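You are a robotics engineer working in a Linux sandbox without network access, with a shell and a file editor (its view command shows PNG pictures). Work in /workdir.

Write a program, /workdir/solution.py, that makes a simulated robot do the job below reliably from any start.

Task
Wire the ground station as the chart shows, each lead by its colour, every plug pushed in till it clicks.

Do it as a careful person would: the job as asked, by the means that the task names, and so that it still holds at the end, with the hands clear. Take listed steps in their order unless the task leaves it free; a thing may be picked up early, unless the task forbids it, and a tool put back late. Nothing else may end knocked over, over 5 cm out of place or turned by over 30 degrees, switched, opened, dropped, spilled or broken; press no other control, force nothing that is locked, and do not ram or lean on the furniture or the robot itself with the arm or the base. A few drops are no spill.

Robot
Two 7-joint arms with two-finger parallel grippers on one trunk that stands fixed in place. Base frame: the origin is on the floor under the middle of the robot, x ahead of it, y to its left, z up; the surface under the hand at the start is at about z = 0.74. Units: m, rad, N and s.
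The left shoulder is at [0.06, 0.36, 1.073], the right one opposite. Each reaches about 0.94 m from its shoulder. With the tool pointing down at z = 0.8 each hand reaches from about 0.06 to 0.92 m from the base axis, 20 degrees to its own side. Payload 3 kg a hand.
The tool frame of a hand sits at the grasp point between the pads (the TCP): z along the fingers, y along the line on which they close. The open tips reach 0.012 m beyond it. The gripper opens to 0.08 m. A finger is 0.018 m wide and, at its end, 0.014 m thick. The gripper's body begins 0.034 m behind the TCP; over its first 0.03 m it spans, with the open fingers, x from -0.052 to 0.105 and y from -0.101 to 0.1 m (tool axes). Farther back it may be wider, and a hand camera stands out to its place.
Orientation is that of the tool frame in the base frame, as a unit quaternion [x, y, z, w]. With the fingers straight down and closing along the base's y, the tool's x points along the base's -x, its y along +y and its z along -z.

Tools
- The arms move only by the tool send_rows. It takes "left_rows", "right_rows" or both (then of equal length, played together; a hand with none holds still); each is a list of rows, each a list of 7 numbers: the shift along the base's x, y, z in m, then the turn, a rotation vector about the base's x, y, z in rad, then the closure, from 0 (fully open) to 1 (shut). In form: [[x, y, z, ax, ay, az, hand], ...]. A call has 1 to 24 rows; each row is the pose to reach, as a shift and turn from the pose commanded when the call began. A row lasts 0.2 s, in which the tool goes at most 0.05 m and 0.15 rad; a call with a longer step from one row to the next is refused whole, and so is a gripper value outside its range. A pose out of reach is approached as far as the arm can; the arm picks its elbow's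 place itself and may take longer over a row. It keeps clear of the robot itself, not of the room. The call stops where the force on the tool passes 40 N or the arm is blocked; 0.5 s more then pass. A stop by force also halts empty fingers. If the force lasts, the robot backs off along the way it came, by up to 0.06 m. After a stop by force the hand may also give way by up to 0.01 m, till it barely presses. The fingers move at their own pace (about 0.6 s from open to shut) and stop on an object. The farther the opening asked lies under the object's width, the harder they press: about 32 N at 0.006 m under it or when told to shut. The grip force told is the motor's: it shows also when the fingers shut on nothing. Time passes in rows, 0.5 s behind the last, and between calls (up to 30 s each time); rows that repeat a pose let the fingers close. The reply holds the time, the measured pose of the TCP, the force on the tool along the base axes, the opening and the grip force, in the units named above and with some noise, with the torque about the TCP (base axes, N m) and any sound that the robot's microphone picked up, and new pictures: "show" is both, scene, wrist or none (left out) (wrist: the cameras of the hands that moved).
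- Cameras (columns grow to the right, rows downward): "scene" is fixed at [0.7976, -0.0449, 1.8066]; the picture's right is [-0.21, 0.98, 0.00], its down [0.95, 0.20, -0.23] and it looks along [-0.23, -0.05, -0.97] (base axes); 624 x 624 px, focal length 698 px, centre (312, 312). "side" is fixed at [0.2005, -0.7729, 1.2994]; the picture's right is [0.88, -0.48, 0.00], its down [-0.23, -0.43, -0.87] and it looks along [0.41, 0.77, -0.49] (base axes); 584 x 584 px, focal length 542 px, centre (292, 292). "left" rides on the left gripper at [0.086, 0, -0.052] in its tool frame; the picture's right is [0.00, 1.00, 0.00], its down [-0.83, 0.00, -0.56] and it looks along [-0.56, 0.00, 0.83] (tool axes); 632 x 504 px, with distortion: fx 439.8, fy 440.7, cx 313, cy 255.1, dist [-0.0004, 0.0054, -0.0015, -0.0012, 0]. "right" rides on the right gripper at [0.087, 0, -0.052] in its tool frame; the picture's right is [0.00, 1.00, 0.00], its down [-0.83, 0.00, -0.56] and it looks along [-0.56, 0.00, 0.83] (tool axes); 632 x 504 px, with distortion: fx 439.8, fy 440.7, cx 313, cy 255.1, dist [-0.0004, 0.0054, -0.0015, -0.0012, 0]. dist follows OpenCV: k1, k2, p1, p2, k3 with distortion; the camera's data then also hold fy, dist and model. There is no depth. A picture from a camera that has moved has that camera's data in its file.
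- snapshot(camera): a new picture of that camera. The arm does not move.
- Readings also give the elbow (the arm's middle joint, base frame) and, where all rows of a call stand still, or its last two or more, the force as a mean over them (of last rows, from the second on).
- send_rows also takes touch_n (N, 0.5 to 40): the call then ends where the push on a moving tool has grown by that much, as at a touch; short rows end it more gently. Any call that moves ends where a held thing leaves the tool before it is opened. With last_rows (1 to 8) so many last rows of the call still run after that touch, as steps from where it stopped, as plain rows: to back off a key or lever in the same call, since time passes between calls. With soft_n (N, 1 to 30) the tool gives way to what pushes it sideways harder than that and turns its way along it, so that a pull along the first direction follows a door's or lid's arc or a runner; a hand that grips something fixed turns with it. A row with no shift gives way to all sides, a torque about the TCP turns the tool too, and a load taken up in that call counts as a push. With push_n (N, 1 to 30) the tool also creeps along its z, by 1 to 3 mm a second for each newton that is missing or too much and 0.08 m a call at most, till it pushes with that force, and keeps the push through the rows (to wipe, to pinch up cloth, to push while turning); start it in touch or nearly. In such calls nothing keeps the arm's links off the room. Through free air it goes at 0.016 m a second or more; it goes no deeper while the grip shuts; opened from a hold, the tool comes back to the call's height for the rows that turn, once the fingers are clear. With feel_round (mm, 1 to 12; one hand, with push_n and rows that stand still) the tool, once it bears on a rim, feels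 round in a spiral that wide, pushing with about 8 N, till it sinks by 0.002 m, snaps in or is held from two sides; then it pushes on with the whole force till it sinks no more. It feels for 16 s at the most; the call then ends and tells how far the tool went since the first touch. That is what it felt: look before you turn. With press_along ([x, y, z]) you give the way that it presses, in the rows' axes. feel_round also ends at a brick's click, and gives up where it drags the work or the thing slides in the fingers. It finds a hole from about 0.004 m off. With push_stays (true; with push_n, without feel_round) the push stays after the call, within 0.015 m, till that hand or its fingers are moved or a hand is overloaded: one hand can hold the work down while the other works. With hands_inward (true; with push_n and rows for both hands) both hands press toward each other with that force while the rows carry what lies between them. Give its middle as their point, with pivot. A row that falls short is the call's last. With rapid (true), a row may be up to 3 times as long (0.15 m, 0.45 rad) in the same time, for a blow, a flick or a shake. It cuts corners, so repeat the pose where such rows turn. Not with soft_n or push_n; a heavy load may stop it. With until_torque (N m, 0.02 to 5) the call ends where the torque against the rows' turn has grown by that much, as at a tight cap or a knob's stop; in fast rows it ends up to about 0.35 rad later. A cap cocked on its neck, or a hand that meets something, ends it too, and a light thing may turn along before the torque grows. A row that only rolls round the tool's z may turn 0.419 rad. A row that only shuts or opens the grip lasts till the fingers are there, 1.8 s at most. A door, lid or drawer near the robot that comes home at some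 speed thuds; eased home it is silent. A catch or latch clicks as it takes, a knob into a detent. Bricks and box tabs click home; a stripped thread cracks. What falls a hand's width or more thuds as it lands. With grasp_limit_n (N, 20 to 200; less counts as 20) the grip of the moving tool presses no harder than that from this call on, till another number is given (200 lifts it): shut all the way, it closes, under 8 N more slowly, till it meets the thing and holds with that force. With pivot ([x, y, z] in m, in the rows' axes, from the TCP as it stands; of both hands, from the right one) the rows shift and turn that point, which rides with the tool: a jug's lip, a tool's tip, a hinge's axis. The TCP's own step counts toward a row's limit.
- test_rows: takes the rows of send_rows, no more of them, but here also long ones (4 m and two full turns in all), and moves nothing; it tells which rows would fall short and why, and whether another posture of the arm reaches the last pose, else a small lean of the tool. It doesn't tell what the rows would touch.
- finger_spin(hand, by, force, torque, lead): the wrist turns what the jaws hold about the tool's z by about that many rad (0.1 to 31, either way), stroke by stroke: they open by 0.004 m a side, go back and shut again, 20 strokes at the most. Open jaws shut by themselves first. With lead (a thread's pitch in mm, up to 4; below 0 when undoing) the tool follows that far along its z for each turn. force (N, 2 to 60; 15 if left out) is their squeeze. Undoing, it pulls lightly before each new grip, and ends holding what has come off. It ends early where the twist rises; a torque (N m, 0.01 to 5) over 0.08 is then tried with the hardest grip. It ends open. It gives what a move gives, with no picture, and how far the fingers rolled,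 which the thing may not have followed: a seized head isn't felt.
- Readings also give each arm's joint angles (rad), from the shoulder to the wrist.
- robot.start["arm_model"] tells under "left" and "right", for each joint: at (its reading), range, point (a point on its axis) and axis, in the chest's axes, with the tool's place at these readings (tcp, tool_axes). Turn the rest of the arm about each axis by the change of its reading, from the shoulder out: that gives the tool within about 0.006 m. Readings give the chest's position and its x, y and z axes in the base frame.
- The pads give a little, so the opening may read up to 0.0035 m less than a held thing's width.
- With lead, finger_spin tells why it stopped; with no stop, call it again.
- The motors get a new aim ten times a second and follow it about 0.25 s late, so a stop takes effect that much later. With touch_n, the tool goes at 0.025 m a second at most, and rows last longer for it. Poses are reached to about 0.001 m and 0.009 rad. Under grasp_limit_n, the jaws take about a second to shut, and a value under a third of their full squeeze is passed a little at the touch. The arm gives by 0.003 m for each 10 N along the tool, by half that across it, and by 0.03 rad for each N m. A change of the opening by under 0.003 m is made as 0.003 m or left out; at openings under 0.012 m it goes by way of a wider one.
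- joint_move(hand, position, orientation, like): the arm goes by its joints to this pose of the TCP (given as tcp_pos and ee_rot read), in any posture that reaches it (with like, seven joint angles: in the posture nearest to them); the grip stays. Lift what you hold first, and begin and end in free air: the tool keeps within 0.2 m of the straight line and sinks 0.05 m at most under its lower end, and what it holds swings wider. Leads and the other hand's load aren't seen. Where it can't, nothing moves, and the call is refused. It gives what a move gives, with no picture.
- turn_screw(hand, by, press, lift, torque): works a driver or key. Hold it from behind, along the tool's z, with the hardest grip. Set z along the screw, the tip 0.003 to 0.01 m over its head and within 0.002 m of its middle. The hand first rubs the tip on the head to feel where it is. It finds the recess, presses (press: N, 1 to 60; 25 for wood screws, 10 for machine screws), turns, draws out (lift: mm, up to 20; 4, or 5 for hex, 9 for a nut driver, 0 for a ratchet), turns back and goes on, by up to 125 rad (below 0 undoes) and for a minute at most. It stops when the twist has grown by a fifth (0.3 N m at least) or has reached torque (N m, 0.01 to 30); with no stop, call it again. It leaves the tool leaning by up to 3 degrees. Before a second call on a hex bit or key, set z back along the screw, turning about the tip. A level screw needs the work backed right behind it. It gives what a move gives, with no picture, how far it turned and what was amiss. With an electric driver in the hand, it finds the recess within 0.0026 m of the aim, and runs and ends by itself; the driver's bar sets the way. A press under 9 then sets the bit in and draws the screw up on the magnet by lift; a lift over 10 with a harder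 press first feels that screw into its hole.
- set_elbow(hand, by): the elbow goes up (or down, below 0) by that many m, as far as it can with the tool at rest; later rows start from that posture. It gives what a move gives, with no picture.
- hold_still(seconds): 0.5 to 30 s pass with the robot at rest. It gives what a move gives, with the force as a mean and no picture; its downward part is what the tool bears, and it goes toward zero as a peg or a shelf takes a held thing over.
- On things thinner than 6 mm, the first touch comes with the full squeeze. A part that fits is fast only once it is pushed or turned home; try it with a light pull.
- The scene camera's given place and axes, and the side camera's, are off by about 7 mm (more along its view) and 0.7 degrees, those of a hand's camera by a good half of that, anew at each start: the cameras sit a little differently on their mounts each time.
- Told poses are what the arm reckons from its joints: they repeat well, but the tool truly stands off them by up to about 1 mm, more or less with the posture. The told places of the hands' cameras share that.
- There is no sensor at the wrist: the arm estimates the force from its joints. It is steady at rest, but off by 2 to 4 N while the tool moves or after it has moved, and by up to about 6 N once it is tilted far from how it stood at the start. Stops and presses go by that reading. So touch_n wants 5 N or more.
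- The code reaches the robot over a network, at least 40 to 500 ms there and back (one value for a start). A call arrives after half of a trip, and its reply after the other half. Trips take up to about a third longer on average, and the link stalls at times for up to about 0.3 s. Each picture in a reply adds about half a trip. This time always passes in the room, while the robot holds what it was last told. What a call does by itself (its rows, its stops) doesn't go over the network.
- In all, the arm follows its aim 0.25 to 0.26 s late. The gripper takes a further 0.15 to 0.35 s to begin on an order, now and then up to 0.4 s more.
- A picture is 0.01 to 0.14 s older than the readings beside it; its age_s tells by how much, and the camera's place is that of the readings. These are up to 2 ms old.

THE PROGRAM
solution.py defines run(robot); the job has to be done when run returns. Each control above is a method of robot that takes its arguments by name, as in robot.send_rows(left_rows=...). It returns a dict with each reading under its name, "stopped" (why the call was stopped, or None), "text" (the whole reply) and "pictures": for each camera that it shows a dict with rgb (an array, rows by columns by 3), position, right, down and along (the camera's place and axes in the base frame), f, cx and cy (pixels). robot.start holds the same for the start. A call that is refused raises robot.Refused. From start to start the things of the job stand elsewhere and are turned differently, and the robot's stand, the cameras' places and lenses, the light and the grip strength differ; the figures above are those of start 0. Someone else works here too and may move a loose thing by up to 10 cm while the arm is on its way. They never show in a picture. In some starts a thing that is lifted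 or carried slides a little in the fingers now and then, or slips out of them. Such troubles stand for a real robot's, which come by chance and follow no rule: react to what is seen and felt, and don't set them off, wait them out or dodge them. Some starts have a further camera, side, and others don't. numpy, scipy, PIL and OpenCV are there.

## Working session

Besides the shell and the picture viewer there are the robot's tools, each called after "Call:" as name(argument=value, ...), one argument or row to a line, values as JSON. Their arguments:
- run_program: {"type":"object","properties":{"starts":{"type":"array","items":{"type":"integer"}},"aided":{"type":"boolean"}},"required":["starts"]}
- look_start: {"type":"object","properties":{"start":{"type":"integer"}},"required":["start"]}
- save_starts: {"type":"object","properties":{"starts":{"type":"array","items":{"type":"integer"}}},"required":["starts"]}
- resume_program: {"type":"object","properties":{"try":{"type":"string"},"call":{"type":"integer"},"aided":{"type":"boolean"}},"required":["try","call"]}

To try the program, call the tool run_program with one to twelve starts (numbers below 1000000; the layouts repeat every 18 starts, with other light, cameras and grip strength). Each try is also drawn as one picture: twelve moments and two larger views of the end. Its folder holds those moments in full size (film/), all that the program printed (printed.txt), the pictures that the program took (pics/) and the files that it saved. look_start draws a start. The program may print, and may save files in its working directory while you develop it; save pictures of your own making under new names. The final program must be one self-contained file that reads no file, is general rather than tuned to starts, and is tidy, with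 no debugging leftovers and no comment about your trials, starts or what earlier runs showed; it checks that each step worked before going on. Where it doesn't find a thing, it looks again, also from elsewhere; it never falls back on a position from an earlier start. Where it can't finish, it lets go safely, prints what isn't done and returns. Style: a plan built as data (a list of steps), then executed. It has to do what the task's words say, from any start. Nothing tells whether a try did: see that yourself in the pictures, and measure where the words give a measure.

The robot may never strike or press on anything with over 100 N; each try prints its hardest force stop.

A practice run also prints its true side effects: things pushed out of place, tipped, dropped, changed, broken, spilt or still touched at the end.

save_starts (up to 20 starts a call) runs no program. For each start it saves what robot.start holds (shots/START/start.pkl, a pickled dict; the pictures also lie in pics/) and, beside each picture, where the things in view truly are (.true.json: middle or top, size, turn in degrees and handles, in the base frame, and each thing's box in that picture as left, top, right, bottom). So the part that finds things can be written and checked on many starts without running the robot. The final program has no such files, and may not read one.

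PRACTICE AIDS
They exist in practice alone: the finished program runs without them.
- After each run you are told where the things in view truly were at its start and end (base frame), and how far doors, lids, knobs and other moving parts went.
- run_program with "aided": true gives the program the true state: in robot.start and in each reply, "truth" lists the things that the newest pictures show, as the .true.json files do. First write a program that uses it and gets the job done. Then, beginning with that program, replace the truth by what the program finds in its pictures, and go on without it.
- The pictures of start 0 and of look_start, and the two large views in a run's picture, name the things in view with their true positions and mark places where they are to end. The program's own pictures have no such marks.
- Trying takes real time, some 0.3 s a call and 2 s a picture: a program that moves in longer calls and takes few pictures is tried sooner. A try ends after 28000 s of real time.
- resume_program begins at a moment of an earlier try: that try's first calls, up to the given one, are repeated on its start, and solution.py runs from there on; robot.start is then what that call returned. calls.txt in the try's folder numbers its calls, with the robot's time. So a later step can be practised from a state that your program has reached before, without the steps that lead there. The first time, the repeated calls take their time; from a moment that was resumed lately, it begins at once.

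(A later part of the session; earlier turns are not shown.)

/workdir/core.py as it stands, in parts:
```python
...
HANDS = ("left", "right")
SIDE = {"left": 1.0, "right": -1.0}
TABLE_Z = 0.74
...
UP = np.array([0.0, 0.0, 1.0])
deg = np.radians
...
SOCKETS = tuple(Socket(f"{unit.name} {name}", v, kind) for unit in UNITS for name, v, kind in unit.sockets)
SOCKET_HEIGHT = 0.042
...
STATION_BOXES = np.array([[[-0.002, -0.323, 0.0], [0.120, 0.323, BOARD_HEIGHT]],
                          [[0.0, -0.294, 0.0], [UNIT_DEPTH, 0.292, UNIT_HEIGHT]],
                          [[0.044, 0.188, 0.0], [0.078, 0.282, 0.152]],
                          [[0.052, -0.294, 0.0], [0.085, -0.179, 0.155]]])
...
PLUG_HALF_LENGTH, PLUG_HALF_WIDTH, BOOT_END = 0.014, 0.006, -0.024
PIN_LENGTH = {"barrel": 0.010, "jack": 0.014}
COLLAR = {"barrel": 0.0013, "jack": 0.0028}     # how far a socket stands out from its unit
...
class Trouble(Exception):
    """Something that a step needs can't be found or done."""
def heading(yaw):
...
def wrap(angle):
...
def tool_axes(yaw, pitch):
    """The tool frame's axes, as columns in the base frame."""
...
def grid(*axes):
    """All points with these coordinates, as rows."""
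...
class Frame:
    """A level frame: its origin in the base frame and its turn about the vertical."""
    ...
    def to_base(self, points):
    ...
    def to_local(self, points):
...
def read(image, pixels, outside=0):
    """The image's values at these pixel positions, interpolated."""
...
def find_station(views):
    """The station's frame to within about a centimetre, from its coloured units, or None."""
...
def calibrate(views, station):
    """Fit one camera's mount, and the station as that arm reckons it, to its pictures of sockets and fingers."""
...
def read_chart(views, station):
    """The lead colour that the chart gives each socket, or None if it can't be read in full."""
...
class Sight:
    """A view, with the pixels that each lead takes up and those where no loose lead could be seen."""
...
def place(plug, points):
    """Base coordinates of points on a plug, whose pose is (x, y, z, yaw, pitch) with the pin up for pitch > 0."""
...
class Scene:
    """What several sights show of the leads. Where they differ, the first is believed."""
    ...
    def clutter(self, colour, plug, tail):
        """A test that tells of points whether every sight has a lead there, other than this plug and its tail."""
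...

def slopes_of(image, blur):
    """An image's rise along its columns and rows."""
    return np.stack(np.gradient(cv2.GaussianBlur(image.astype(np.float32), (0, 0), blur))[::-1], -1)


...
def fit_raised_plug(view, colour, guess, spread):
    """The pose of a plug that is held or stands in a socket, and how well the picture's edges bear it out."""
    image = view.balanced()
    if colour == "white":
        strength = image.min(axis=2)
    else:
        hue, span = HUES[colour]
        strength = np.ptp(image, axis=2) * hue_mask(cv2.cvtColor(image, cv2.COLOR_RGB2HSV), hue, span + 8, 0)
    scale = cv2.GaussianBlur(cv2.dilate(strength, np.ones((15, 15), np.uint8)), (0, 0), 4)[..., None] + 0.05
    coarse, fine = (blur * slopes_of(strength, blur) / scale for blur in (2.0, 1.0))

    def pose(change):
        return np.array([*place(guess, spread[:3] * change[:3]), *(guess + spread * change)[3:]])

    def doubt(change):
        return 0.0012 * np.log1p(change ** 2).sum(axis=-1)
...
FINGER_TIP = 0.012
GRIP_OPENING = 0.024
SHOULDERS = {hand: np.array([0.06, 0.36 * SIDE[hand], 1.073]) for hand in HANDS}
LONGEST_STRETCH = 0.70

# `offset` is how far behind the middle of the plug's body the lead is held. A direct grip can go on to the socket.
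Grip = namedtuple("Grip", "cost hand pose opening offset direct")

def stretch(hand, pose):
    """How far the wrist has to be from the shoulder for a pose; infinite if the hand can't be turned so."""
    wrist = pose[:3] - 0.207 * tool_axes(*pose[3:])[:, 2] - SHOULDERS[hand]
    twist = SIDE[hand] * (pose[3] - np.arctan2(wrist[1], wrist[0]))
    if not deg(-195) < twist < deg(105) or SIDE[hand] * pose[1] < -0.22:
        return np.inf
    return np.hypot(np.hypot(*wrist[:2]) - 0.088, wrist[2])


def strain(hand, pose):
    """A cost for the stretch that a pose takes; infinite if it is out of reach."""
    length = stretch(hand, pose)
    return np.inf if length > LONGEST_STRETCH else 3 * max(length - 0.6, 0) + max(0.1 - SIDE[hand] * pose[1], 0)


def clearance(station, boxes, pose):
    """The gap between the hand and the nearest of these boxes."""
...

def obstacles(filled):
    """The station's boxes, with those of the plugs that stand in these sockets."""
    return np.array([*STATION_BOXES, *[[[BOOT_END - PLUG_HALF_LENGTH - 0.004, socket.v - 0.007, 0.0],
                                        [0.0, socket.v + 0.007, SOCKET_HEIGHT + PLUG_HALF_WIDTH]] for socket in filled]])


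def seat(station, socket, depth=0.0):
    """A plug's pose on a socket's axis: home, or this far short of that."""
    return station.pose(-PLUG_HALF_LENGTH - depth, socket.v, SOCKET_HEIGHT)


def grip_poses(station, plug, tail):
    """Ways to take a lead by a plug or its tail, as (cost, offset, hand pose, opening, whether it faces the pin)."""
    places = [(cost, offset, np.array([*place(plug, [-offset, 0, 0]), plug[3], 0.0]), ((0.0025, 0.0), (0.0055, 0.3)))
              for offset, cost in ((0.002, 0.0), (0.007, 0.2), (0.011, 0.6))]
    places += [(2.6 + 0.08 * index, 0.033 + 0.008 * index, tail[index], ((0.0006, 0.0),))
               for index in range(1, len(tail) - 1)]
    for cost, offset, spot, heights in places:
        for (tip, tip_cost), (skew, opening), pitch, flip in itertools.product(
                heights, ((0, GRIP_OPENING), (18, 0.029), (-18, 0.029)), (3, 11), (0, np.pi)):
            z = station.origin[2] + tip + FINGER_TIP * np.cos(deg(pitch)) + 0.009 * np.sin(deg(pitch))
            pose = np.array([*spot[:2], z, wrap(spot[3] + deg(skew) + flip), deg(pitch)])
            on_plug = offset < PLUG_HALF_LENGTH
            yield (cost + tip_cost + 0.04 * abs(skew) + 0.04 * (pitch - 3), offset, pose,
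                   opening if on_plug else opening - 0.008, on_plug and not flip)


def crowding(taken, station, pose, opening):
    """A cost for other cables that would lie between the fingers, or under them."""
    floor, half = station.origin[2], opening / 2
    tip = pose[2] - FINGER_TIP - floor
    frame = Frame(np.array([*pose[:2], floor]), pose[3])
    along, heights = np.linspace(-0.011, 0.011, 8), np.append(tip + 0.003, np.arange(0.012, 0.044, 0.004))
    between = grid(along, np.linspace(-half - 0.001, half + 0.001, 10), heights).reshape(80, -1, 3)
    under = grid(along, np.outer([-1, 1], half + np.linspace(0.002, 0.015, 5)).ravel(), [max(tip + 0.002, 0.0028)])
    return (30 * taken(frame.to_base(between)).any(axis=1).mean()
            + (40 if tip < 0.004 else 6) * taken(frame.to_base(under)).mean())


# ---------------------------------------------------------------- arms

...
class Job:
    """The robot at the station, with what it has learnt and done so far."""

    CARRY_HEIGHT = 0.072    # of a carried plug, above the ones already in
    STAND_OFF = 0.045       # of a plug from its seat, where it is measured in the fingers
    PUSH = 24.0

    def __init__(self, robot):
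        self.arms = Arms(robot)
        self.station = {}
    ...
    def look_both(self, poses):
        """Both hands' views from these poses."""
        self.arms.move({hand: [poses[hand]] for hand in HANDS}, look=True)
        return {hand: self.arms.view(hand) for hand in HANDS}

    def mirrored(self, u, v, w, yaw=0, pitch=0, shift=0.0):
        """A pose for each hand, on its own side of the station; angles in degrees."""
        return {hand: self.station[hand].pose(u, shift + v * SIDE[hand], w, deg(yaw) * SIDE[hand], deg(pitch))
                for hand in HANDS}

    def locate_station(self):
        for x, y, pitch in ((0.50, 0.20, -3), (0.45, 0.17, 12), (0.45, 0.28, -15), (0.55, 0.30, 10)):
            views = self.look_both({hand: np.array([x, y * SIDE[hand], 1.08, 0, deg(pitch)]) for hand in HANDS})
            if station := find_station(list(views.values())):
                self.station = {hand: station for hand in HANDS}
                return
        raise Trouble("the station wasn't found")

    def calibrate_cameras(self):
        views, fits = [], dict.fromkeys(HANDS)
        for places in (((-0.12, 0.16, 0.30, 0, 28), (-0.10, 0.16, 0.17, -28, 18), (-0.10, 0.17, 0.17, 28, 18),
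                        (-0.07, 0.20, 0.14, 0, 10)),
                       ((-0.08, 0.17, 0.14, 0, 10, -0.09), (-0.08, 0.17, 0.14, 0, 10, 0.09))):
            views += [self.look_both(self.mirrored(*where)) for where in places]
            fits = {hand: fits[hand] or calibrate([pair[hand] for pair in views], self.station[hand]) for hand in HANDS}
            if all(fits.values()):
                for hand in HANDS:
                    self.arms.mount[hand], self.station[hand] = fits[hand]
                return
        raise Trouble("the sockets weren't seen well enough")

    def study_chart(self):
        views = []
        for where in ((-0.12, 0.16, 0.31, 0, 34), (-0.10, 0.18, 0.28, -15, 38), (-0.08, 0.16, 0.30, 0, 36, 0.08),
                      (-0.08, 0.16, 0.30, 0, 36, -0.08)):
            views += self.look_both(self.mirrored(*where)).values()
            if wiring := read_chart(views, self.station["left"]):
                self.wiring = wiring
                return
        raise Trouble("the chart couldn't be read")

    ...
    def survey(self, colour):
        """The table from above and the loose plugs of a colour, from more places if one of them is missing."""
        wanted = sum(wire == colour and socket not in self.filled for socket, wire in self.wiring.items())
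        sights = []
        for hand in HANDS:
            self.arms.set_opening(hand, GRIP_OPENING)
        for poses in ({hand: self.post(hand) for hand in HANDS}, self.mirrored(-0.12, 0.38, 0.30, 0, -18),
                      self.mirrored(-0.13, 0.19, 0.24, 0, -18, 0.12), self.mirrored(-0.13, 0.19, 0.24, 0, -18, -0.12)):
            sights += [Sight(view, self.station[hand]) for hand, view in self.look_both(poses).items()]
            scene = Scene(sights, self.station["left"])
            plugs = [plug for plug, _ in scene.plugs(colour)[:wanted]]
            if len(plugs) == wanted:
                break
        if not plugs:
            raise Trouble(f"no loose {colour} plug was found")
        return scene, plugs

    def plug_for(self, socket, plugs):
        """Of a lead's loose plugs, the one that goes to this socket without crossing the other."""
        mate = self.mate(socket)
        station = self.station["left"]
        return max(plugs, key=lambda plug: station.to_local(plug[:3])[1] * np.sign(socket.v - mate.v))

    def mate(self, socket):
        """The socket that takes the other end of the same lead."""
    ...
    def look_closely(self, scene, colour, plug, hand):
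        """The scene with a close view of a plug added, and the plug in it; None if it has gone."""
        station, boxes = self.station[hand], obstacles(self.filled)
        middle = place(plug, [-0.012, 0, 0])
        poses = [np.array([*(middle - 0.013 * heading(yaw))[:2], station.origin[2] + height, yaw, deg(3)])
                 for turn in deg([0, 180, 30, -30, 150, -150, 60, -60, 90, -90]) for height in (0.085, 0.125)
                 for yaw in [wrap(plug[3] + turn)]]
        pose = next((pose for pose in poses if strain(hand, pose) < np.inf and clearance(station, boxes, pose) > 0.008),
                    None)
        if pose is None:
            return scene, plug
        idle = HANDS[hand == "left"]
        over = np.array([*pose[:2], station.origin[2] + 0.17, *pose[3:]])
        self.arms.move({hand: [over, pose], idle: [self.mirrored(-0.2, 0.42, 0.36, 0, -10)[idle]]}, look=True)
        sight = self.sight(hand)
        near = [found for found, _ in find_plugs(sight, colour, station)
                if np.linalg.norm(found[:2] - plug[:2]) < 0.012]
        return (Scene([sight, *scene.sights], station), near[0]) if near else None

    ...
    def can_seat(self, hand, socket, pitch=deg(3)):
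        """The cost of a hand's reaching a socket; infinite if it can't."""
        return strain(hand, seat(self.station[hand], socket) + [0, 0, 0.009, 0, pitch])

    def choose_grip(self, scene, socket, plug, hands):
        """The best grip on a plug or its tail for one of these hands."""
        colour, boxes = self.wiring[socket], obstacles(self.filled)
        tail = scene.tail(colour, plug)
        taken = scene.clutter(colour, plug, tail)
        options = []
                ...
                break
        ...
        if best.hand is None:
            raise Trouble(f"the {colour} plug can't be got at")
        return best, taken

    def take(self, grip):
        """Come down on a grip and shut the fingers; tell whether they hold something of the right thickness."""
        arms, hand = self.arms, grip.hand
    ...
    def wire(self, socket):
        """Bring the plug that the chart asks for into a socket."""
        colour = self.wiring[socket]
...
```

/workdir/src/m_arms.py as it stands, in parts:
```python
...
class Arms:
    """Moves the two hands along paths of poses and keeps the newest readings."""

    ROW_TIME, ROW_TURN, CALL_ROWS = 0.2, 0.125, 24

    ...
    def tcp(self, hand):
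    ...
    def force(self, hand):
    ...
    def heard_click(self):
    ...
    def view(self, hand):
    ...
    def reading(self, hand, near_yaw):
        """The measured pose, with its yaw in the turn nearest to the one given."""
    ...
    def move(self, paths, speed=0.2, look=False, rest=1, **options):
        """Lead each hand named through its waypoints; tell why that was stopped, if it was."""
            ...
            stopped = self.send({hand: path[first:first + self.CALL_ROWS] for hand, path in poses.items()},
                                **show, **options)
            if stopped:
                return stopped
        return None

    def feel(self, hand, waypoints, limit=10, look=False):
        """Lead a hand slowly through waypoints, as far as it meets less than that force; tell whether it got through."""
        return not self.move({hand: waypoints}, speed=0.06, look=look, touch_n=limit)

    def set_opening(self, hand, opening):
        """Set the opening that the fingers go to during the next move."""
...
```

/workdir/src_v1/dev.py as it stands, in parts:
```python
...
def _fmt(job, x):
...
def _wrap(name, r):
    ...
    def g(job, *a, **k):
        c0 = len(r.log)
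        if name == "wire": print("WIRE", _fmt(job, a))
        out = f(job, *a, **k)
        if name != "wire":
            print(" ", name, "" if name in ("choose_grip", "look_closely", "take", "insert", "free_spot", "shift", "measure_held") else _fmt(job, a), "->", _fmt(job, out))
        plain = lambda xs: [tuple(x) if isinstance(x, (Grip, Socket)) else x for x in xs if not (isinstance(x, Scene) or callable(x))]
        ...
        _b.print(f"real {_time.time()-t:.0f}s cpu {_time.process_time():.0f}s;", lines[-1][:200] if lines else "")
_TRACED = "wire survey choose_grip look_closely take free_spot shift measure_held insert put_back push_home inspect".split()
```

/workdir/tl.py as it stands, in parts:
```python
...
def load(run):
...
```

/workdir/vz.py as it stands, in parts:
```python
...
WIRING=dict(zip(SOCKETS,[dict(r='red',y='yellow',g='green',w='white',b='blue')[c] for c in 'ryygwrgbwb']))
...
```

```bash
cd /workdir && python3 - <<'EOF'
def sub(p,a,b):
    s=open(p).read(); assert s.count(a)==1,(p,a,s.count(a)); open(p,'w').write(s.replace(a,b))
sub('src/f_raised.py',"hue, span + 8, 0)","hue, span + 8, 0.15)")
sub('src/m_arms.py','''                                **show, **options)
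            if stopped:
                return stopped
''','''                                **show, **options)
            for hand, path in poses.items():
                miss = self.pose[hand] - path[:first + self.CALL_ROWS][-1]
                if np.linalg.norm(miss[:3]) > 0.008 or np.linalg.norm(miss[3:]) > 0.03:
                    stopped = stopped or "the hand fell short"
            if stopped:
                return stopped
''')
sub('src/m_arms.py',"0.2, 0.125, 24","0.2, 0.11, 24")
p='src/g_grips.py'
s=open(p).read()
a=s.index("# `offset` is how far"); b=s.index("def stretch")
s=s[:a]+'''# `offset` is how far behind the middle of the plug's body the lead is held. The hand comes down at `entry`, which
# lies beside `pose` where a finger has to push a raised cable away first. A direct grip can go on to the socket.
Grip = namedtuple("Grip", "cost hand plug offset pose entry opening direct crowded")


'''+s[b:]
a=s.index("def obstacles")
s=s[:a]+'''def obstacles(filled):
    """The station's boxes, with those of the plugs in these sockets and of their cables' stiff beginnings."""
    return np.array([*STATION_BOXES, *[[[-length, socket.v - half, 0.0], [0.0, socket.v + half, SOCKET_HEIGHT + half]]
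                                       for socket in filled for length, half in ((0.040, 0.006), (0.056, 0.002))]])


def seat(station, socket, depth=0.0):
    """A plug's pose on a socket's axis: home, or this far short of that."""
    return station.pose(-PLUG_HALF_LENGTH - COLLAR[socket.kind] - depth, socket.v, SOCKET_HEIGHT)


def raised(pose, height):
    return pose + [0, 0, height, 0, 0]


def moved(pose, forward, left=0.0):
    """A pose shifted along and across its own heading."""
    return pose + [*(forward * heading(pose[3]) + left * heading(pose[3] + np.pi / 2)), 0, 0]


def grip_poses(station, plug, tail):
    """Ways to take a lead by a plug or its tail, as (cost, offset, hand pose, opening, whether it faces the pin)."""
    places = [(cost, offset, moved(plug, -offset), ((0.0025, 0.0), (0.0055, 0.3)))
              for offset, cost in ((0.002, 0.0), (0.007, 0.2), (0.012, 0.6))]
    places += [(2.6 + 0.08 * index, 0.032 + 0.008 * index, tail[index], ((0.0008, 0.0),))
               for index in range(1, len(tail) - 1)]
    for cost, offset, spot, heights in places:
        for (tip, tip_cost), (skew, opening), pitch, flip in itertools.product(
                heights, ((0, GRIP_OPENING), (18, 0.029), (-18, 0.029)), (3, 11), (0, np.pi)):
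            z = station.origin[2] + tip + FINGER_TIP * np.cos(deg(pitch)) + 0.009 * np.sin(deg(pitch))
            pose = np.array([*spot[:2], z, wrap(spot[3] + deg(skew) + flip), deg(pitch)])
            on_plug = offset < PLUG_HALF_LENGTH
            yield (cost + tip_cost + 0.04 * abs(skew) + 0.04 * (pitch - 3), offset, pose,
                   opening if on_plug else opening - 0.008, on_plug and not flip)


def crowding(taken, station, pose, opening):
    """The best pose to come down at, and a cost for other cables that would get between the fingers or under them."""
    floor, half = station.origin[2], opening / 2
    tip = pose[2] - FINGER_TIP - floor
    along = np.linspace(-0.011, 0.011, 8)

    def share(at, across, heights):
        points = Frame(np.array([*at[:2], floor]), at[3]).to_base(grid(along, across, heights))
        return taken(points.reshape(-1, len(heights), 3)).any(axis=1).mean()

    low = (30 * share(pose, np.linspace(-half - 0.001, half + 0.001, 10), [tip + 0.003, 0.013])
           + (40 if tip < 0.004 else 6) * share(pose, np.outer([-1, 1], half + np.linspace(0.002, 0.015, 5)).ravel(),
                                                [max(tip + 0.002, 0.0028)]))
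    entries = []
    for aside in (0.0, 0.024, -0.024):
        entry = raised(moved(pose, 0, aside), 0.014 - tip)
        high = 30 * share(entry, np.linspace(-half - 0.004, half + 0.004, 12), np.arange(0.018, 0.046, 0.004))
        entries.append((low + high + 25 * abs(aside), entry))
    return entries


def held_plug(grip, pose):
    """Where a plug that was taken by its body is, with the hand at this pose, if it hasn't slipped."""
    hand = np.array([*pose[:4], pose[4] - grip.pose[4] + grip.plug[4]])
    return np.array([*place(hand, [grip.offset, 0, grip.plug[2] - grip.pose[2]]), *hand[3:]])


def hand_pose_for(pose, plug, goal):
    """The hand pose that brings a held plug to a level goal. A slight tilt stays, with the pin's tip on line."""
    turned = pose + [0, 0, 0, wrap(goal[3] - pose[3]), -np.sign(plug[4]) * max(abs(plug[4]) - deg(1), 0)]
    tip = [PLUG_HALF_LENGTH + 0.012, 0, 0]
    held = (place(plug, tip) - pose[:3]) @ tool_axes(*pose[3:])
    turned[:3] = place(goal, tip) - tool_axes(*turned[3:]) @ held
    return turned
'''
s=s.replace('"""The best pose to come down at, and a cost for other cables that would get between the fingers or under them."""','"""Poses to come down at, each with a cost for other cables that would get between the fingers or under them."""')
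open(p,'w').write(s)
EOF
cat > src/h_order.py <<'EOF'


# ---------------------------------------------------------------- the order of the work

def mates(wiring):
    """For each socket, the one that takes the other end of the same lead."""
    return {socket: other for socket, other in itertools.permutations(wiring, 2) if wiring[socket] == wiring[other]}


def burial(spot, filled, mate):
    """A cost for the plugs in these sockets, and their cables, being in the way of a plug that lies at (u, v)."""
    u, v = spot
    gaps = np.abs([v - socket.v for socket in filled])
    cables = np.interp(u, [-0.25, -0.16, -0.07], [0, 0.6, 1.5]) * np.exp(-(gaps / 0.025) ** 2).sum()
    plugs = np.interp(u, [-0.075, -0.05], [0, 3]) * np.interp(gaps, [0.045, 0.065], [1, 0]).sum()
    return cables + plugs + 0.3 * sum(socket.v > v > mate[socket].v for socket in filled if mate[socket] in filled)


def wiring_order(spots, filled, mate):
    """The empty sockets in the order that buries the fewest plugs, each with whether to draw its plug back first.

    `spots` tells where the plug for each socket lies, as far as that is known.
    """
    drawing_back, tether = 1.3, 0.33

    def effort(socket, done):
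        other = mate[socket]
        cost = 0.3 * sum(mate[end] not in done for end in done - {other})
        if socket not in spots:
            return cost + 0.2 * (len(SOCKETS) - len(done)), False
        if other not in done and other in spots and (socket.v - spots[other][1]) * (socket.v - other.v) < 0:
            cost += 3.0
        anchor = np.array([-0.04, other.v])
        distance = np.linalg.norm(spots[socket] - anchor)
        if other in done - filled and distance > tether:
            return cost + burial(anchor + (spots[socket] - anchor) * tether / distance, done, mate), False
        before, after = (burial(spots[socket], sockets, mate) for sockets in (filled, done))
        return cost + min(after, before + drawing_back), after > before + drawing_back

    @functools.cache
    def best(done):
        choices = []
        for socket in SOCKETS:
            if socket not in done:
                (cost, draw_back), (later, rest) = effort(socket, done), best(done | {socket})
                choices.append((cost + later, ((socket, draw_back), *rest)))
        return min(choices, key=lambda choice: choice[0], default=(0.0, ()))

    return best(frozenset(filled))[1]
EOF
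cat > src/p_job.py <<'EOF'


# ---------------------------------------------------------------- the job

class Job:
    """The robot at the station, with what it has learnt and done so far."""

    CLEAR_HEIGHT = 0.080    # of the tool, with a held plug above the ones that are in
    STAND_OFF = 0.045       # of a plug from its seat, where it is measured in the fingers
    PUSH = 24.0

    def __init__(self, robot):
        self.arms = Arms(robot)
        self.station = {}
        self.wiring, self.mate = {}, {}
        self.filled = set()
        self.loose = {}
        self.failed_grips = []
        self.shifts = 0

    # ---- getting to know the station

    def look_both(self, poses):
        """Both hands' views from these poses."""
        self.arms.move({hand: [poses[hand]] for hand in HANDS}, look=True)
        return {hand: self.arms.view(hand) for hand in HANDS}

    def mirrored(self, u, v, w, yaw=0, pitch=0, shift=0.0):
        """A pose for each hand, on its own side of the station; angles in degrees."""
        return {hand: self.station[hand].pose(u, shift + v * SIDE[hand], w, deg(yaw) * SIDE[hand], deg(pitch))
                for hand in HANDS}

    def locate_station(self):
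        for x, y, pitch in ((0.50, 0.20, -3), (0.45, 0.17, 12), (0.45, 0.28, -15), (0.55, 0.30, 10)):
            views = self.look_both({hand: np.array([x, y * SIDE[hand], 1.08, 0, deg(pitch)]) for hand in HANDS})
            if station := find_station(list(views.values())):
                self.station = {hand: station for hand in HANDS}
                return
        raise Trouble("the station wasn't found")

    def calibrate_cameras(self):
        views, fits = [], dict.fromkeys(HANDS)
        for places in (((-0.12, 0.16, 0.30, 0, 28), (-0.10, 0.16, 0.17, -28, 18), (-0.10, 0.17, 0.17, 28, 18),
                        (-0.07, 0.20, 0.14, 0, 10)),
                       ((-0.08, 0.17, 0.14, 0, 10, -0.09), (-0.08, 0.17, 0.14, 0, 10, 0.09))):
            views += [self.look_both(self.mirrored(*where)) for where in places]
            fits = {hand: fits[hand] or calibrate([pair[hand] for pair in views], self.station[hand]) for hand in HANDS}
            if all(fits.values()):
                for hand in HANDS:
                    self.arms.mount[hand], self.station[hand] = fits[hand]
                return
        raise Trouble("the sockets weren't seen well enough")

    def study_chart(self):
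        views = []
        for where in ((-0.12, 0.16, 0.31, 0, 34), (-0.10, 0.18, 0.28, -15, 38), (-0.08, 0.16, 0.30, 0, 36, 0.08),
                      (-0.08, 0.16, 0.30, 0, 36, -0.08)):
            views += self.look_both(self.mirrored(*where)).values()
            if wiring := read_chart(views, self.station["left"]):
                self.wiring, self.mate = wiring, mates(wiring)
                return
        raise Trouble("the chart couldn't be read")

    # ---- finding a plug

    def survey(self, sockets):
        """The table from above, and the loose plug for each of these sockets; from more places if one is missing."""
        empty = [socket for socket in SOCKETS if socket not in self.filled and socket not in self.loose]
        sights, plugs = [], {}
        for hand in HANDS:
            self.arms.set_opening(hand, GRIP_OPENING)
        for where in ((-0.165, 0.21, 0.36, 0, -22), (-0.06, 0.38, 0.30, 0, -10), (-0.13, 0.19, 0.24, 0, -18, 0.12),
                      (-0.13, 0.19, 0.24, 0, -18, -0.12)):
            sights += [Sight(view, self.station[hand]) for hand, view in self.look_both(self.mirrored(*where)).items()]
            scene, complete = Scene(sights, self.station["left"]), True
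            for socket in sockets:
                wanted = 1 + (self.mate[socket] in empty)
                found = [plug for plug, _ in scene.plugs(self.wiring[socket])[:wanted]]
                complete &= len(found) == wanted
                if found:
                    plugs[socket] = self.plug_for(socket, found)
            if complete:
                break
        return scene, plugs

    def plug_for(self, socket, plugs):
        """Of a lead's loose plugs, the one that goes to this socket without crossing the other."""
        left = np.cross(UP, heading(self.station["left"].yaw) + 0.5 * sum(heading(plug[3]) for plug in plugs))
        return max(plugs, key=lambda plug: plug[:3] @ left * (socket.v - self.mate[socket].v))

    def look_closely(self, scene, colour, plug, hand):
        """The scene with a close view of a plug added, and the plug in it; None if it has gone."""
        station, boxes = self.station[hand], obstacles(self.filled)
        middle = place(plug, [-0.012, 0, 0])
        poses = [moved(np.array([*middle[:2], station.origin[2] + height, yaw, deg(3)]), -0.013)
                 for turn in deg([0, 180, 30, -30, 150, -150, 60, -60, 90, -90]) for height in (0.085, 0.125, 0.165)
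                 for yaw in [turn_for(hand, plug[3] + turn)]]
        pose = next((pose for pose in poses if strain(hand, pose) < np.inf and clearance(station, boxes, pose) > 0.008),
                    None)
        if pose is None:
            return scene, plug
        idle = HANDS[hand == "left"]
        over = np.array([*pose[:2], station.origin[2] + 0.18, *pose[3:]])
        self.arms.move({hand: [over, pose], idle: [PARKED[idle]]}, look=True)
        sight = Sight(self.arms.view(hand), station)
        near = [found for found, _ in sight.plugs(colour) if np.linalg.norm(found[:2] - plug[:2]) < 0.012]
        return (Scene([sight, *scene.sights], station), near[0]) if near else None

    # ---- taking hold and letting go

    def can_seat(self, hand, socket, pitch=deg(3)):
        """The cost of a hand's reaching a socket; infinite if it can't."""
        return strain(hand, seat(self.station[hand], socket) + [0, 0, 0.009, 0, pitch])

    def choose_grip(self, scene, socket, plug, hands, to_seat):
        """The best grip on a plug or its tail for one of these hands, and the test for other leads around it."""
        colour, boxes = self.wiring[socket], obstacles(self.filled)
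        tail = scene.tail(colour, plug)
        taken = scene.clutter(colour, plug, tail)
        options = []
        for hand in hands:
            for cost, offset, pose, opening, facing in grip_poses(self.station[hand], plug, tail):
                pose[3] = turn_for(hand, pose[3])
                seating = self.can_seat(hand, socket, pose[4]) if facing and to_seat else np.inf
                cost += strain(hand, pose) + 0.15 * abs(pose[3]) + min(seating, 2.0 + self.shifts)
                cost += 2.0 * sum(np.linalg.norm(pose[:3] - failed[:3]) < 0.012 for failed in self.failed_grips)
                options.append(Grip(cost, hand, plug, offset, pose, pose, opening, seating < np.inf, False))
        best = None
        for grip in sorted((grip for grip in options if grip.cost < np.inf), key=lambda grip: grip.cost):
            station = self.station[grip.hand]
            if best and grip.cost >= best.cost:
                break
            for extra, entry in crowding(taken, station, grip.pose, grip.opening):
                if ((not best or grip.cost + extra < best.cost)
                        and all(clearance(station, boxes, pose) > 0.003 for pose in (grip.pose, entry))):
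                    best = grip._replace(cost=grip.cost + extra, entry=entry, crowded=extra > 0.5)
        if not best:
            raise Trouble(f"the {colour} plug can't be got at")
        return best, taken

    def above(self, hand, pose, height):
        """A pose brought to this height over the table."""
        return np.array([*pose[:2], self.station[hand].origin[2] + height, *pose[3:]])

    def take(self, grip):
        """Come down on a grip and shut the fingers; tell whether they hold something of the right thickness."""
        arms, hand = self.arms, grip.hand
        arms.set_opening(hand, grip.opening)
        over = self.above(hand, grip.entry, self.CLEAR_HEIGHT)
        if arms.move({hand: [raised(over, max(arms.pose[hand][2] - over[2], 0)), over]}, speed=0.1):
            return False
        arms.feel(hand, [grip.entry, raised(grip.pose, grip.entry[2] - grip.pose[2]), grip.pose], limit=7)
        if np.linalg.norm(arms.tcp(hand) - grip.pose[:3]) > 0.003:
            return False
        arms.grip(hand, 0.0)
        return self.holds(grip)

    def holds(self, grip):
        low, high = (0.0095, 0.0132) if grip.offset < PLUG_HALF_LENGTH else (0.001, 0.005)
        return low < self.arms.opening(grip.hand) < high

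    def let_go(self, hand, opening=GRIP_OPENING, wary=True):
        """Open the fingers and rise. If wary, feel for a cable that hangs on a finger, and give way to it."""
        arms = self.arms
        arms.grip(hand, opening)
        for limit in (8, 10, 14, 18):
            if arms.feel(hand, [self.above(hand, arms.pose[hand], 0.22 if wary else self.CLEAR_HEIGHT)], limit):
                break
            pull = arms.force(hand) * [1, 1, 0]
            goal = arms.pose[hand] + [*(0.03 * pull / max(np.linalg.norm(pull), 3)), 0, 0]
            if clearance(self.station[hand], obstacles(self.filled), goal) > 0.005:
                arms.feel(hand, [goal], limit)
        if not wary:
            arms.move({hand: [self.above(hand, arms.pose[hand], 0.14)]}, speed=0.12, rest=0)

    def fetch(self, socket, to_seat):
        """Look for a socket's plug and take hold of its lead. Gives the grip and the test for other leads, or None."""
        colour = self.wiring[socket]
        scene, plugs = self.survey([socket])
        if not plugs:
            raise Trouble(f"no loose {colour} plug was found")
        hand = self.choose_grip(scene, socket, plugs[socket], HANDS, to_seat)[0].hand
        if closer := self.look_closely(scene, colour, plugs[socket], hand):
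            grip, taken = self.choose_grip(closer[0], socket, closer[1], [hand], to_seat)
            if self.take(grip):
                return grip, taken
            self.failed_grips.append(grip.pose)
            self.let_go(hand, grip.opening)
        return None

    # ---- moving a plug to where it can be taken

    def free_spot(self, socket, grip, taken, earlier):
        """The hand pose that lays a held plug where it has room, facing the station, with those sockets filled."""
        hand, plug, station, boxes = grip.hand, grip.plug, self.station[grip.hand], obstacles(self.filled)
        rigid = grip.offset < 0.06
        options = []
        turns = wrap(station.yaw + deg(np.array([-20, 0, 20])) - plug[3]) if rigid else [0.0]
        for turn, spot in itertools.product(turns, grid(np.arange(-0.22, -0.08, 0.02), np.arange(-0.44, 0.45, 0.013))):
            goal = np.array([*station.to_base([*spot, PLUG_HALF_WIDTH]), plug[3] + turn, 0.0])
            pose = grip.pose + [0, 0, 0, turn, 0]
            pose[:2] = goal[:2] + Frame(np.zeros(3), turn).to_base(grip.pose[:3] - plug[:3])[:2]
            regrip = np.array([*goal[:2], goal[2] + 0.009, wrap(goal[3]), deg(3)])
            way = goal[:3] - plug[:3]
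            cost = (strain(hand, pose) + min(strain(other, regrip) + self.can_seat(other, socket) for other in HANDS)
                    + 8 * np.linalg.norm(way) + 0.5 * abs(turn) + 2 * abs(spot[1] - socket.v)
                    + 60 * max(0.04 - np.linalg.norm(way), 0) + burial(spot, earlier, self.mate))
            if not rigid:
                cost += 30 * abs(way @ np.cross(UP, heading(plug[3]))) + 60 * max(way @ heading(plug[3]) + 0.04, 0)
            if self.mate[socket] in self.filled:
                anchor = place(seat(station, self.mate[socket]), [BOOT_END, 0, 0])
                cost += 100 * max(np.linalg.norm(place(goal, [BOOT_END, 0, 0]) - anchor) - 0.3, 0)
            options.append((cost, pose, goal, regrip))
        best = (np.inf, grip.pose)
        around = grid(np.linspace(-0.03, 0.03, 16), np.linspace(-0.036, 0.036, 25), [-0.002])
        for cost, pose, goal, regrip in sorted(options, key=lambda option: option[0]):
            if cost >= best[0]:
                break
            cost += 30 * taken(place(goal, around)).mean()
            if cost < best[0] and min(clearance(station, boxes, pose), clearance(station, boxes, regrip)) > 0.008:
                best = (cost, pose)
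        return best[1]

    def shift(self, socket, grip, taken, earlier):
        """Draw a held plug out from where it lies, lay it down in the open and let go; tell whether it got there."""
        arms, hand = self.arms, grip.hand
        self.shifts += 1
        goal = self.free_spot(socket, grip, taken, earlier)
        back = arms.pose[hand].copy()
        back[:3] -= np.clip((back[:3] - goal[:3]) @ heading(grip.plug[3]), 0, 0.04) * heading(grip.plug[3])
        lift = 0.02 if grip.offset < 0.06 else 0.006
        over = raised(goal, max(back[2] - goal[2], lift))
        arrived = (arms.feel(hand, [raised(back, 0.004), np.array([*back[:2], over[2], *back[3:]]), over])
                   and self.holds(grip))
        arms.feel(hand, [raised(arms.pose[hand], goal[2] + 0.001 - arms.pose[hand][2])], limit=7)
        self.let_go(hand, grip.opening, wary=bool(self.filled))
        return arrived

    def draw_back(self, socket, earlier):
        """Move a plug out of the way of the leads that go into those sockets first."""
        self.failed_grips, self.shifts = [], 0
        for _ in range(3):
            if (hold := self.fetch(socket, to_seat=False)) and self.shift(socket, *hold, earlier):
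                return
        raise Trouble(f"the {self.wiring[socket]} plug couldn't be drawn back")

    # ---- seating a plug

    def ready_pose(self, socket, grip):
        """The hand pose that holds a plug in front of its socket."""
        return hand_pose_for(grip.pose, held_plug(grip, grip.pose), seat(self.station[grip.hand], socket, self.STAND_OFF))

    def carry(self, socket, grip):
        """Bring a held plug from the table to the front of its socket; tell whether it got there."""
        hand, station = grip.hand, self.station[grip.hand]
        ready = self.ready_pose(socket, grip)
        up = self.above(hand, self.arms.pose[hand], self.CLEAR_HEIGHT)
        back = up - [*(max(station.to_local(up[:3])[0] + 0.06, 0) * heading(station.yaw)), 0, 0]
        return (self.arms.feel(hand, [up, back, self.above(hand, ready, self.CLEAR_HEIGHT), ready], look=True)
                and self.holds(grip))

    def measure_held(self, socket, grip):
        """The hand pose that takes the plug home as it now sits in the fingers, or None if there is none."""
        arms, hand, station = self.arms, grip.hand, self.station[grip.hand]
        pose = arms.reading(hand, station.yaw)
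        plug, seen = fit_raised_plug(arms.view(hand), self.wiring[socket], held_plug(grip, pose), HELD)
        home = hand_pose_for(pose, plug, seat(station, socket))
        fits = seen > WELL_SEEN and abs(plug[4]) < deg(25) and strain(hand, moved(home, -0.005)) < np.inf
        return home if fits and clearance(station, obstacles(self.filled), home) > 0 else None

    def push_home(self, socket, grip):
        """Push a plug that is held in front of its socket in, till it clicks; then let go. Tell whether it did."""
        arms, hand = self.arms, grip.hand
        way, pin = heading(self.station[hand].yaw), PIN_LENGTH[socket.kind]
        for _ in range(2):
            home = self.measure_held(socket, grip) if self.holds(grip) else None
            if home is None:
                break
            ready = moved(home, -self.STAND_OFF)
            arms.feel(hand, [moved(home, -pin - 0.015), moved(home, -pin - 0.003)])
            arms.move({hand: [arms.pose[hand]]}, rest=3, push_n=self.PUSH, feel_round=4, press_along=way.tolist())
            if arms.heard_click():
                self.filled.add(socket)
                self.let_go(hand, wary=grip.crowded)
                return True
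            arms.feel(hand, [moved(arms.pose[hand], -0.02), ready], limit=25, look=True)
        return False

    def put_back(self, socket, grip, taken):
        """Lay down a plug that didn't go in, if it is still held, and let go."""
        if self.holds(grip):
            pose = np.array([*self.arms.pose[grip.hand][:2], grip.pose[2], self.arms.pose[grip.hand][3], grip.pose[4]])
            self.shift(socket, grip._replace(pose=pose, plug=held_plug(grip, pose)), taken, self.filled)
        else:
            self.let_go(grip.hand)

    def wire(self, socket):
        """Bring the plug that the chart asks for into a socket."""
        self.failed_grips, self.shifts = [], 0
        for _ in range(5):
            if not (hold := self.fetch(socket, to_seat=True)):
                continue
            if not hold[0].direct:
                self.shift(socket, *hold, self.filled)
            elif self.carry(socket, hold[0]) and self.push_home(socket, hold[0]):
                return
            else:
                self.put_back(socket, *hold)
        raise Trouble(f"the {self.wiring[socket]} plug didn't go into {socket.name}")

    def reseat(self, socket):
        """Take a plug that stands loose in its socket and push it in anew."""
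        hand, plug = self.loose.pop(socket)
        pose = raised(moved(plug, -0.002), 0.0085) + [0, 0, 0, 0, deg(3) - plug[4]]
        grip = Grip(0.0, hand, plug, 0.002, pose, raised(pose, 0.012), GRIP_OPENING, True, False)
        self.arms.move({other: [self.above(hand, pose, 0.18) if other == hand else PARKED[other]] for other in HANDS})
        if self.take(grip):
            self.arms.feel(hand, [moved(pose, -0.02), self.ready_pose(socket, grip)], limit=25, look=True)
            if self.push_home(socket, grip):
                return
        self.put_back(socket, grip._replace(pose=raised(pose, PLUG_HALF_WIDTH - SOCKET_HEIGHT),
                                            plug=raised(plug, PLUG_HALF_WIDTH - SOCKET_HEIGHT)),
                      lambda points: np.zeros(len(points)))
        raise Trouble(f"the {self.wiring[socket]} plug didn't go back into {socket.name}")

    def inspect(self):
        """Look at every socket, and note those whose plug is missing or not home."""
        self.loose = {}
        self.arms.move({hand: [pose] for hand, pose in self.mirrored(-0.08, 0.2, 0.22).items()})
        for groups in ((SOCKETS[:3], SOCKETS[5:8]), (SOCKETS[3:5], SOCKETS[8:])):
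            views = self.look_both({hand: self.station[hand].pose(-0.03, np.mean([s.v for s in group]), 0.12, 0, deg(5))
                                    for hand, group in zip(HANDS, groups)})
            for hand, group in zip(HANDS, groups):
                for socket in group:
                    home = seat(self.station[hand], socket)
                    plug, seen = fit_raised_plug(views[hand], self.wiring[socket], home, SEATED)
                    short = (home - plug)[:3] @ heading(home[3])
                    print("INSPECT", SOCKETS.index(socket), socket in self.filled, round(seen, 3), ((plug - home) * [1e3, 1e3, 1e3, 57, 57]).round(1))
                    if seen < WELL_SEEN or short > 0.003:
                        self.filled.discard(socket)
                    if seen > WELL_SEEN and socket not in self.filled:
                        self.loose[socket] = (hand, plug)
        self.arms.move({hand: [raised(self.arms.pose[hand], 0.08)] for hand in HANDS})

    def withdraw(self):
        self.arms.move({hand: [raised(self.arms.pose[hand], max(TABLE_Z + 0.2 - self.arms.pose[hand][2], 0)), PARKED[hand]]
                        for hand in HANDS})
EOF
cat > src/z_main.py <<'EOF'


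# ---------------------------------------------------------------- the plan

Step = namedtuple("Step", "action arguments", defaults=[()])
SETTING_UP = (Step("locate_station"), Step("calibrate_cameras"), Step("study_chart"))
ROUNDS = 4


def wiring_plan(job):
    """The steps that fill every empty socket, from where the plugs now lie, and the check that follows."""
    taken = job.filled | set(job.loose)
    _, plugs = job.survey([socket for socket in SOCKETS if socket not in taken])
    spots = {socket: job.station["left"].to_local(plug[:3])[:2] for socket, plug in plugs.items()}
    order = wiring_order(spots, taken, job.mate)
    sockets = [socket for socket, _ in order]
    return [*[Step("reseat", (socket,)) for socket in job.loose],
            *[Step("draw_back", (socket, taken | set(sockets[:index])))
              for index, (socket, buried) in enumerate(order) if buried],
            *[Step("wire", (socket,)) for socket in sockets],
            Step("inspect")]


def execute(job, step):
    """Carry out a step; tell whether it worked."""
    try:
        getattr(job, step.action)(*step.arguments)
    except (Trouble, job.arms.robot.Refused) as trouble:
        print(f"Step {step.action} failed: {trouble}")
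        return False
    return True


def run(robot):
    job = Job(robot)
    if all(execute(job, step) for step in SETTING_UP):
        for _ in range(ROUNDS):
            for step in wiring_plan(job):
                execute(job, step)
            if len(job.filled) == len(SOCKETS):
                break
    job.withdraw()
    missing = [socket.name for socket in SOCKETS if socket not in job.filled]
    print("Not wired: " + ", ".join(missing) if missing else "All plugs are in.")
EOF
python3 - <<'EOF'
def sub(p,a,b):
    s=open(p).read(); assert s.count(a)==1,(p,a,s.count(a)); open(p,'w').write(s.replace(a,b))
sub('/workdir/src/g_grips.py','LONGEST_STRETCH = 0.70\n','LONGEST_STRETCH = 0.70\nPARKED = {hand: np.array([0.42, 0.50 * SIDE[hand], 1.10, 0.0, deg(-10)]) for hand in HANDS}\n')
sub('/workdir/src/g_grips.py','def strain(hand, pose):','''def turn_for(hand, yaw):
    """The same heading, as the yaw that suits a hand's wrist."""
    return wrap(yaw + SIDE[hand] * deg(30)) - SIDE[hand] * deg(30)


def strain(hand, pose):''')
sub('/workdir/src/f_raised.py','def slopes_of','''# How far a plug is likely to be from where it is expected, in the fingers and in a socket.
HELD = np.array([0.002, 0.0007, 0.002, 0.04, 0.1])
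SEATED = np.array([0.002, 0.0007, 0.0004, 0.02, 0.03])
WELL_SEEN = 0.045


def slopes_of''')
sub('/workdir/src/dev.py',"""_TRACED = "wire survey choose_grip look_closely take free_spot shift measure_held insert put_back push_home inspect".split()""",
"""_TRACED = "wire draw_back reseat survey choose_grip look_closely take free_spot shift carry measure_held put_back push_home inspect".split()
_fit = fit_raised_plug
def fit_raised_plug(view, colour, guess, spread):
    p, s = _fit(view, colour, guess, spread)
    if spread is HELD: print("    held", ((p - guess) * [1e3, 1e3, 1e3, 57, 57]).round(1), round(s, 3))
    return p, s
_plan = wiring_plan
def wiring_plan(job):
    plan = _plan(job)
    print("PLAN", " ".join(s.action[0] + (_fmt(job, s.arguments[0]) if s.arguments else "") for s in plan))
    return plan""")
sub('/workdir/src/dev.py','''if name == "wire": print("WIRE", _fmt(job, a))''','''if name in ("wire", "draw_back", "reseat"): print(name.upper(), _fmt(job, a[0]))''')
sub('/workdir/src/dev.py','''if name != "wire":
            print(" ", name, "" if name in ("choose_grip", "look_closely", "take", "insert", "free_spot", "shift", "measure_held") else _fmt(job, a), "->", _fmt(job, out))''','''if name not in ("wire", "draw_back", "reseat"): print(" ", name, "->", _fmt(job, out))''')
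sub('/workdir/src/dev.py',"""{'D' if x.direct else 'shift'})\"""","""{'D' if x.direct else 'shift'}{' crowded' if x.crowded else ''}{' side' if np.linalg.norm((x.entry - x.pose)[:2]) > 0.01 else ''})"
    if isinstance(x, dict): return " ".join(_fmt(job, k) + _fmt(job, v) for k, v in x.items())""")
sub('/workdir/src/dev.py',"tuple(x) if isinstance(x, (Grip, Socket)) else x for x in xs","tuple(x) if isinstance(x, (Grip, Socket)) else {SOCKETS.index(k): v for k, v in x.items()} if isinstance(x, dict) else [SOCKETS.index(k) for k in x] if isinstance(x, (set, list)) and all(isinstance(k, Socket) for k in x) else x for x in xs")
sub('/workdir/src/dev.py',"""lines[-1][:200] if lines else "")""","""lines[-1][:200] if lines else "", "| robot", r.log[-1][2].get("time_s"))""")
EOF
./build.sh dev && python3 -m pyflakes core.py 2>&1 | head; cat > m4.py <<'EOF'
from vz import *
lay=pickle.load(open('lay.pkl','rb'))
for k,d in lay.items():
    t=time.time(); o=wiring_order({SOCKETS[i]:p for i,p in d.items()},set(),mates(WIRING))
    print(k,' '.join(f'{SOCKETS.index(s)}{WIRING[s][0]}{"*"*int(x)}' for s,x in o),round(time.time()-t,1))
EOF
python3 m4.py
```

```text
python3.13: No module named pyflakes
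0 5r 0r 1y 2y 3g 6g 4w 9b 8w 7b* 0.2
1 5r 0r 1y 2y 3g 6g 4w 9b 8w 7b* 0.1
2 9b 7b 1y 2y 3g 6g 4w* 8w* 5r 0r 0.1
3 1y 2y 3g 4w 6g 8w 5r 0r 9b* 7b* 0.1
4 1y 2y 3g 4w 6g 8w 5r 0r 9b* 7b* 0.1
7 9b 7b 2y 1y 3g 6g 4w 8w 5r 0r 0.1
9 9b 7b 2y 1y 8w 4w 3g 6g 5r 0r 0.1
10 1y 2y 3g 6g 4w 8w 9b 7b* 5r 0r 0.1
13 1y 2y 4w 8w 3g 6g 9b 7b 5r 0r 0.1
15 9b 7b 1y 2y 8w 4w 3g 6g 5r 0r 0.1
17 5r 1y 2y 0r 3g 4w 6g 8w 9b 7b 0.1
```

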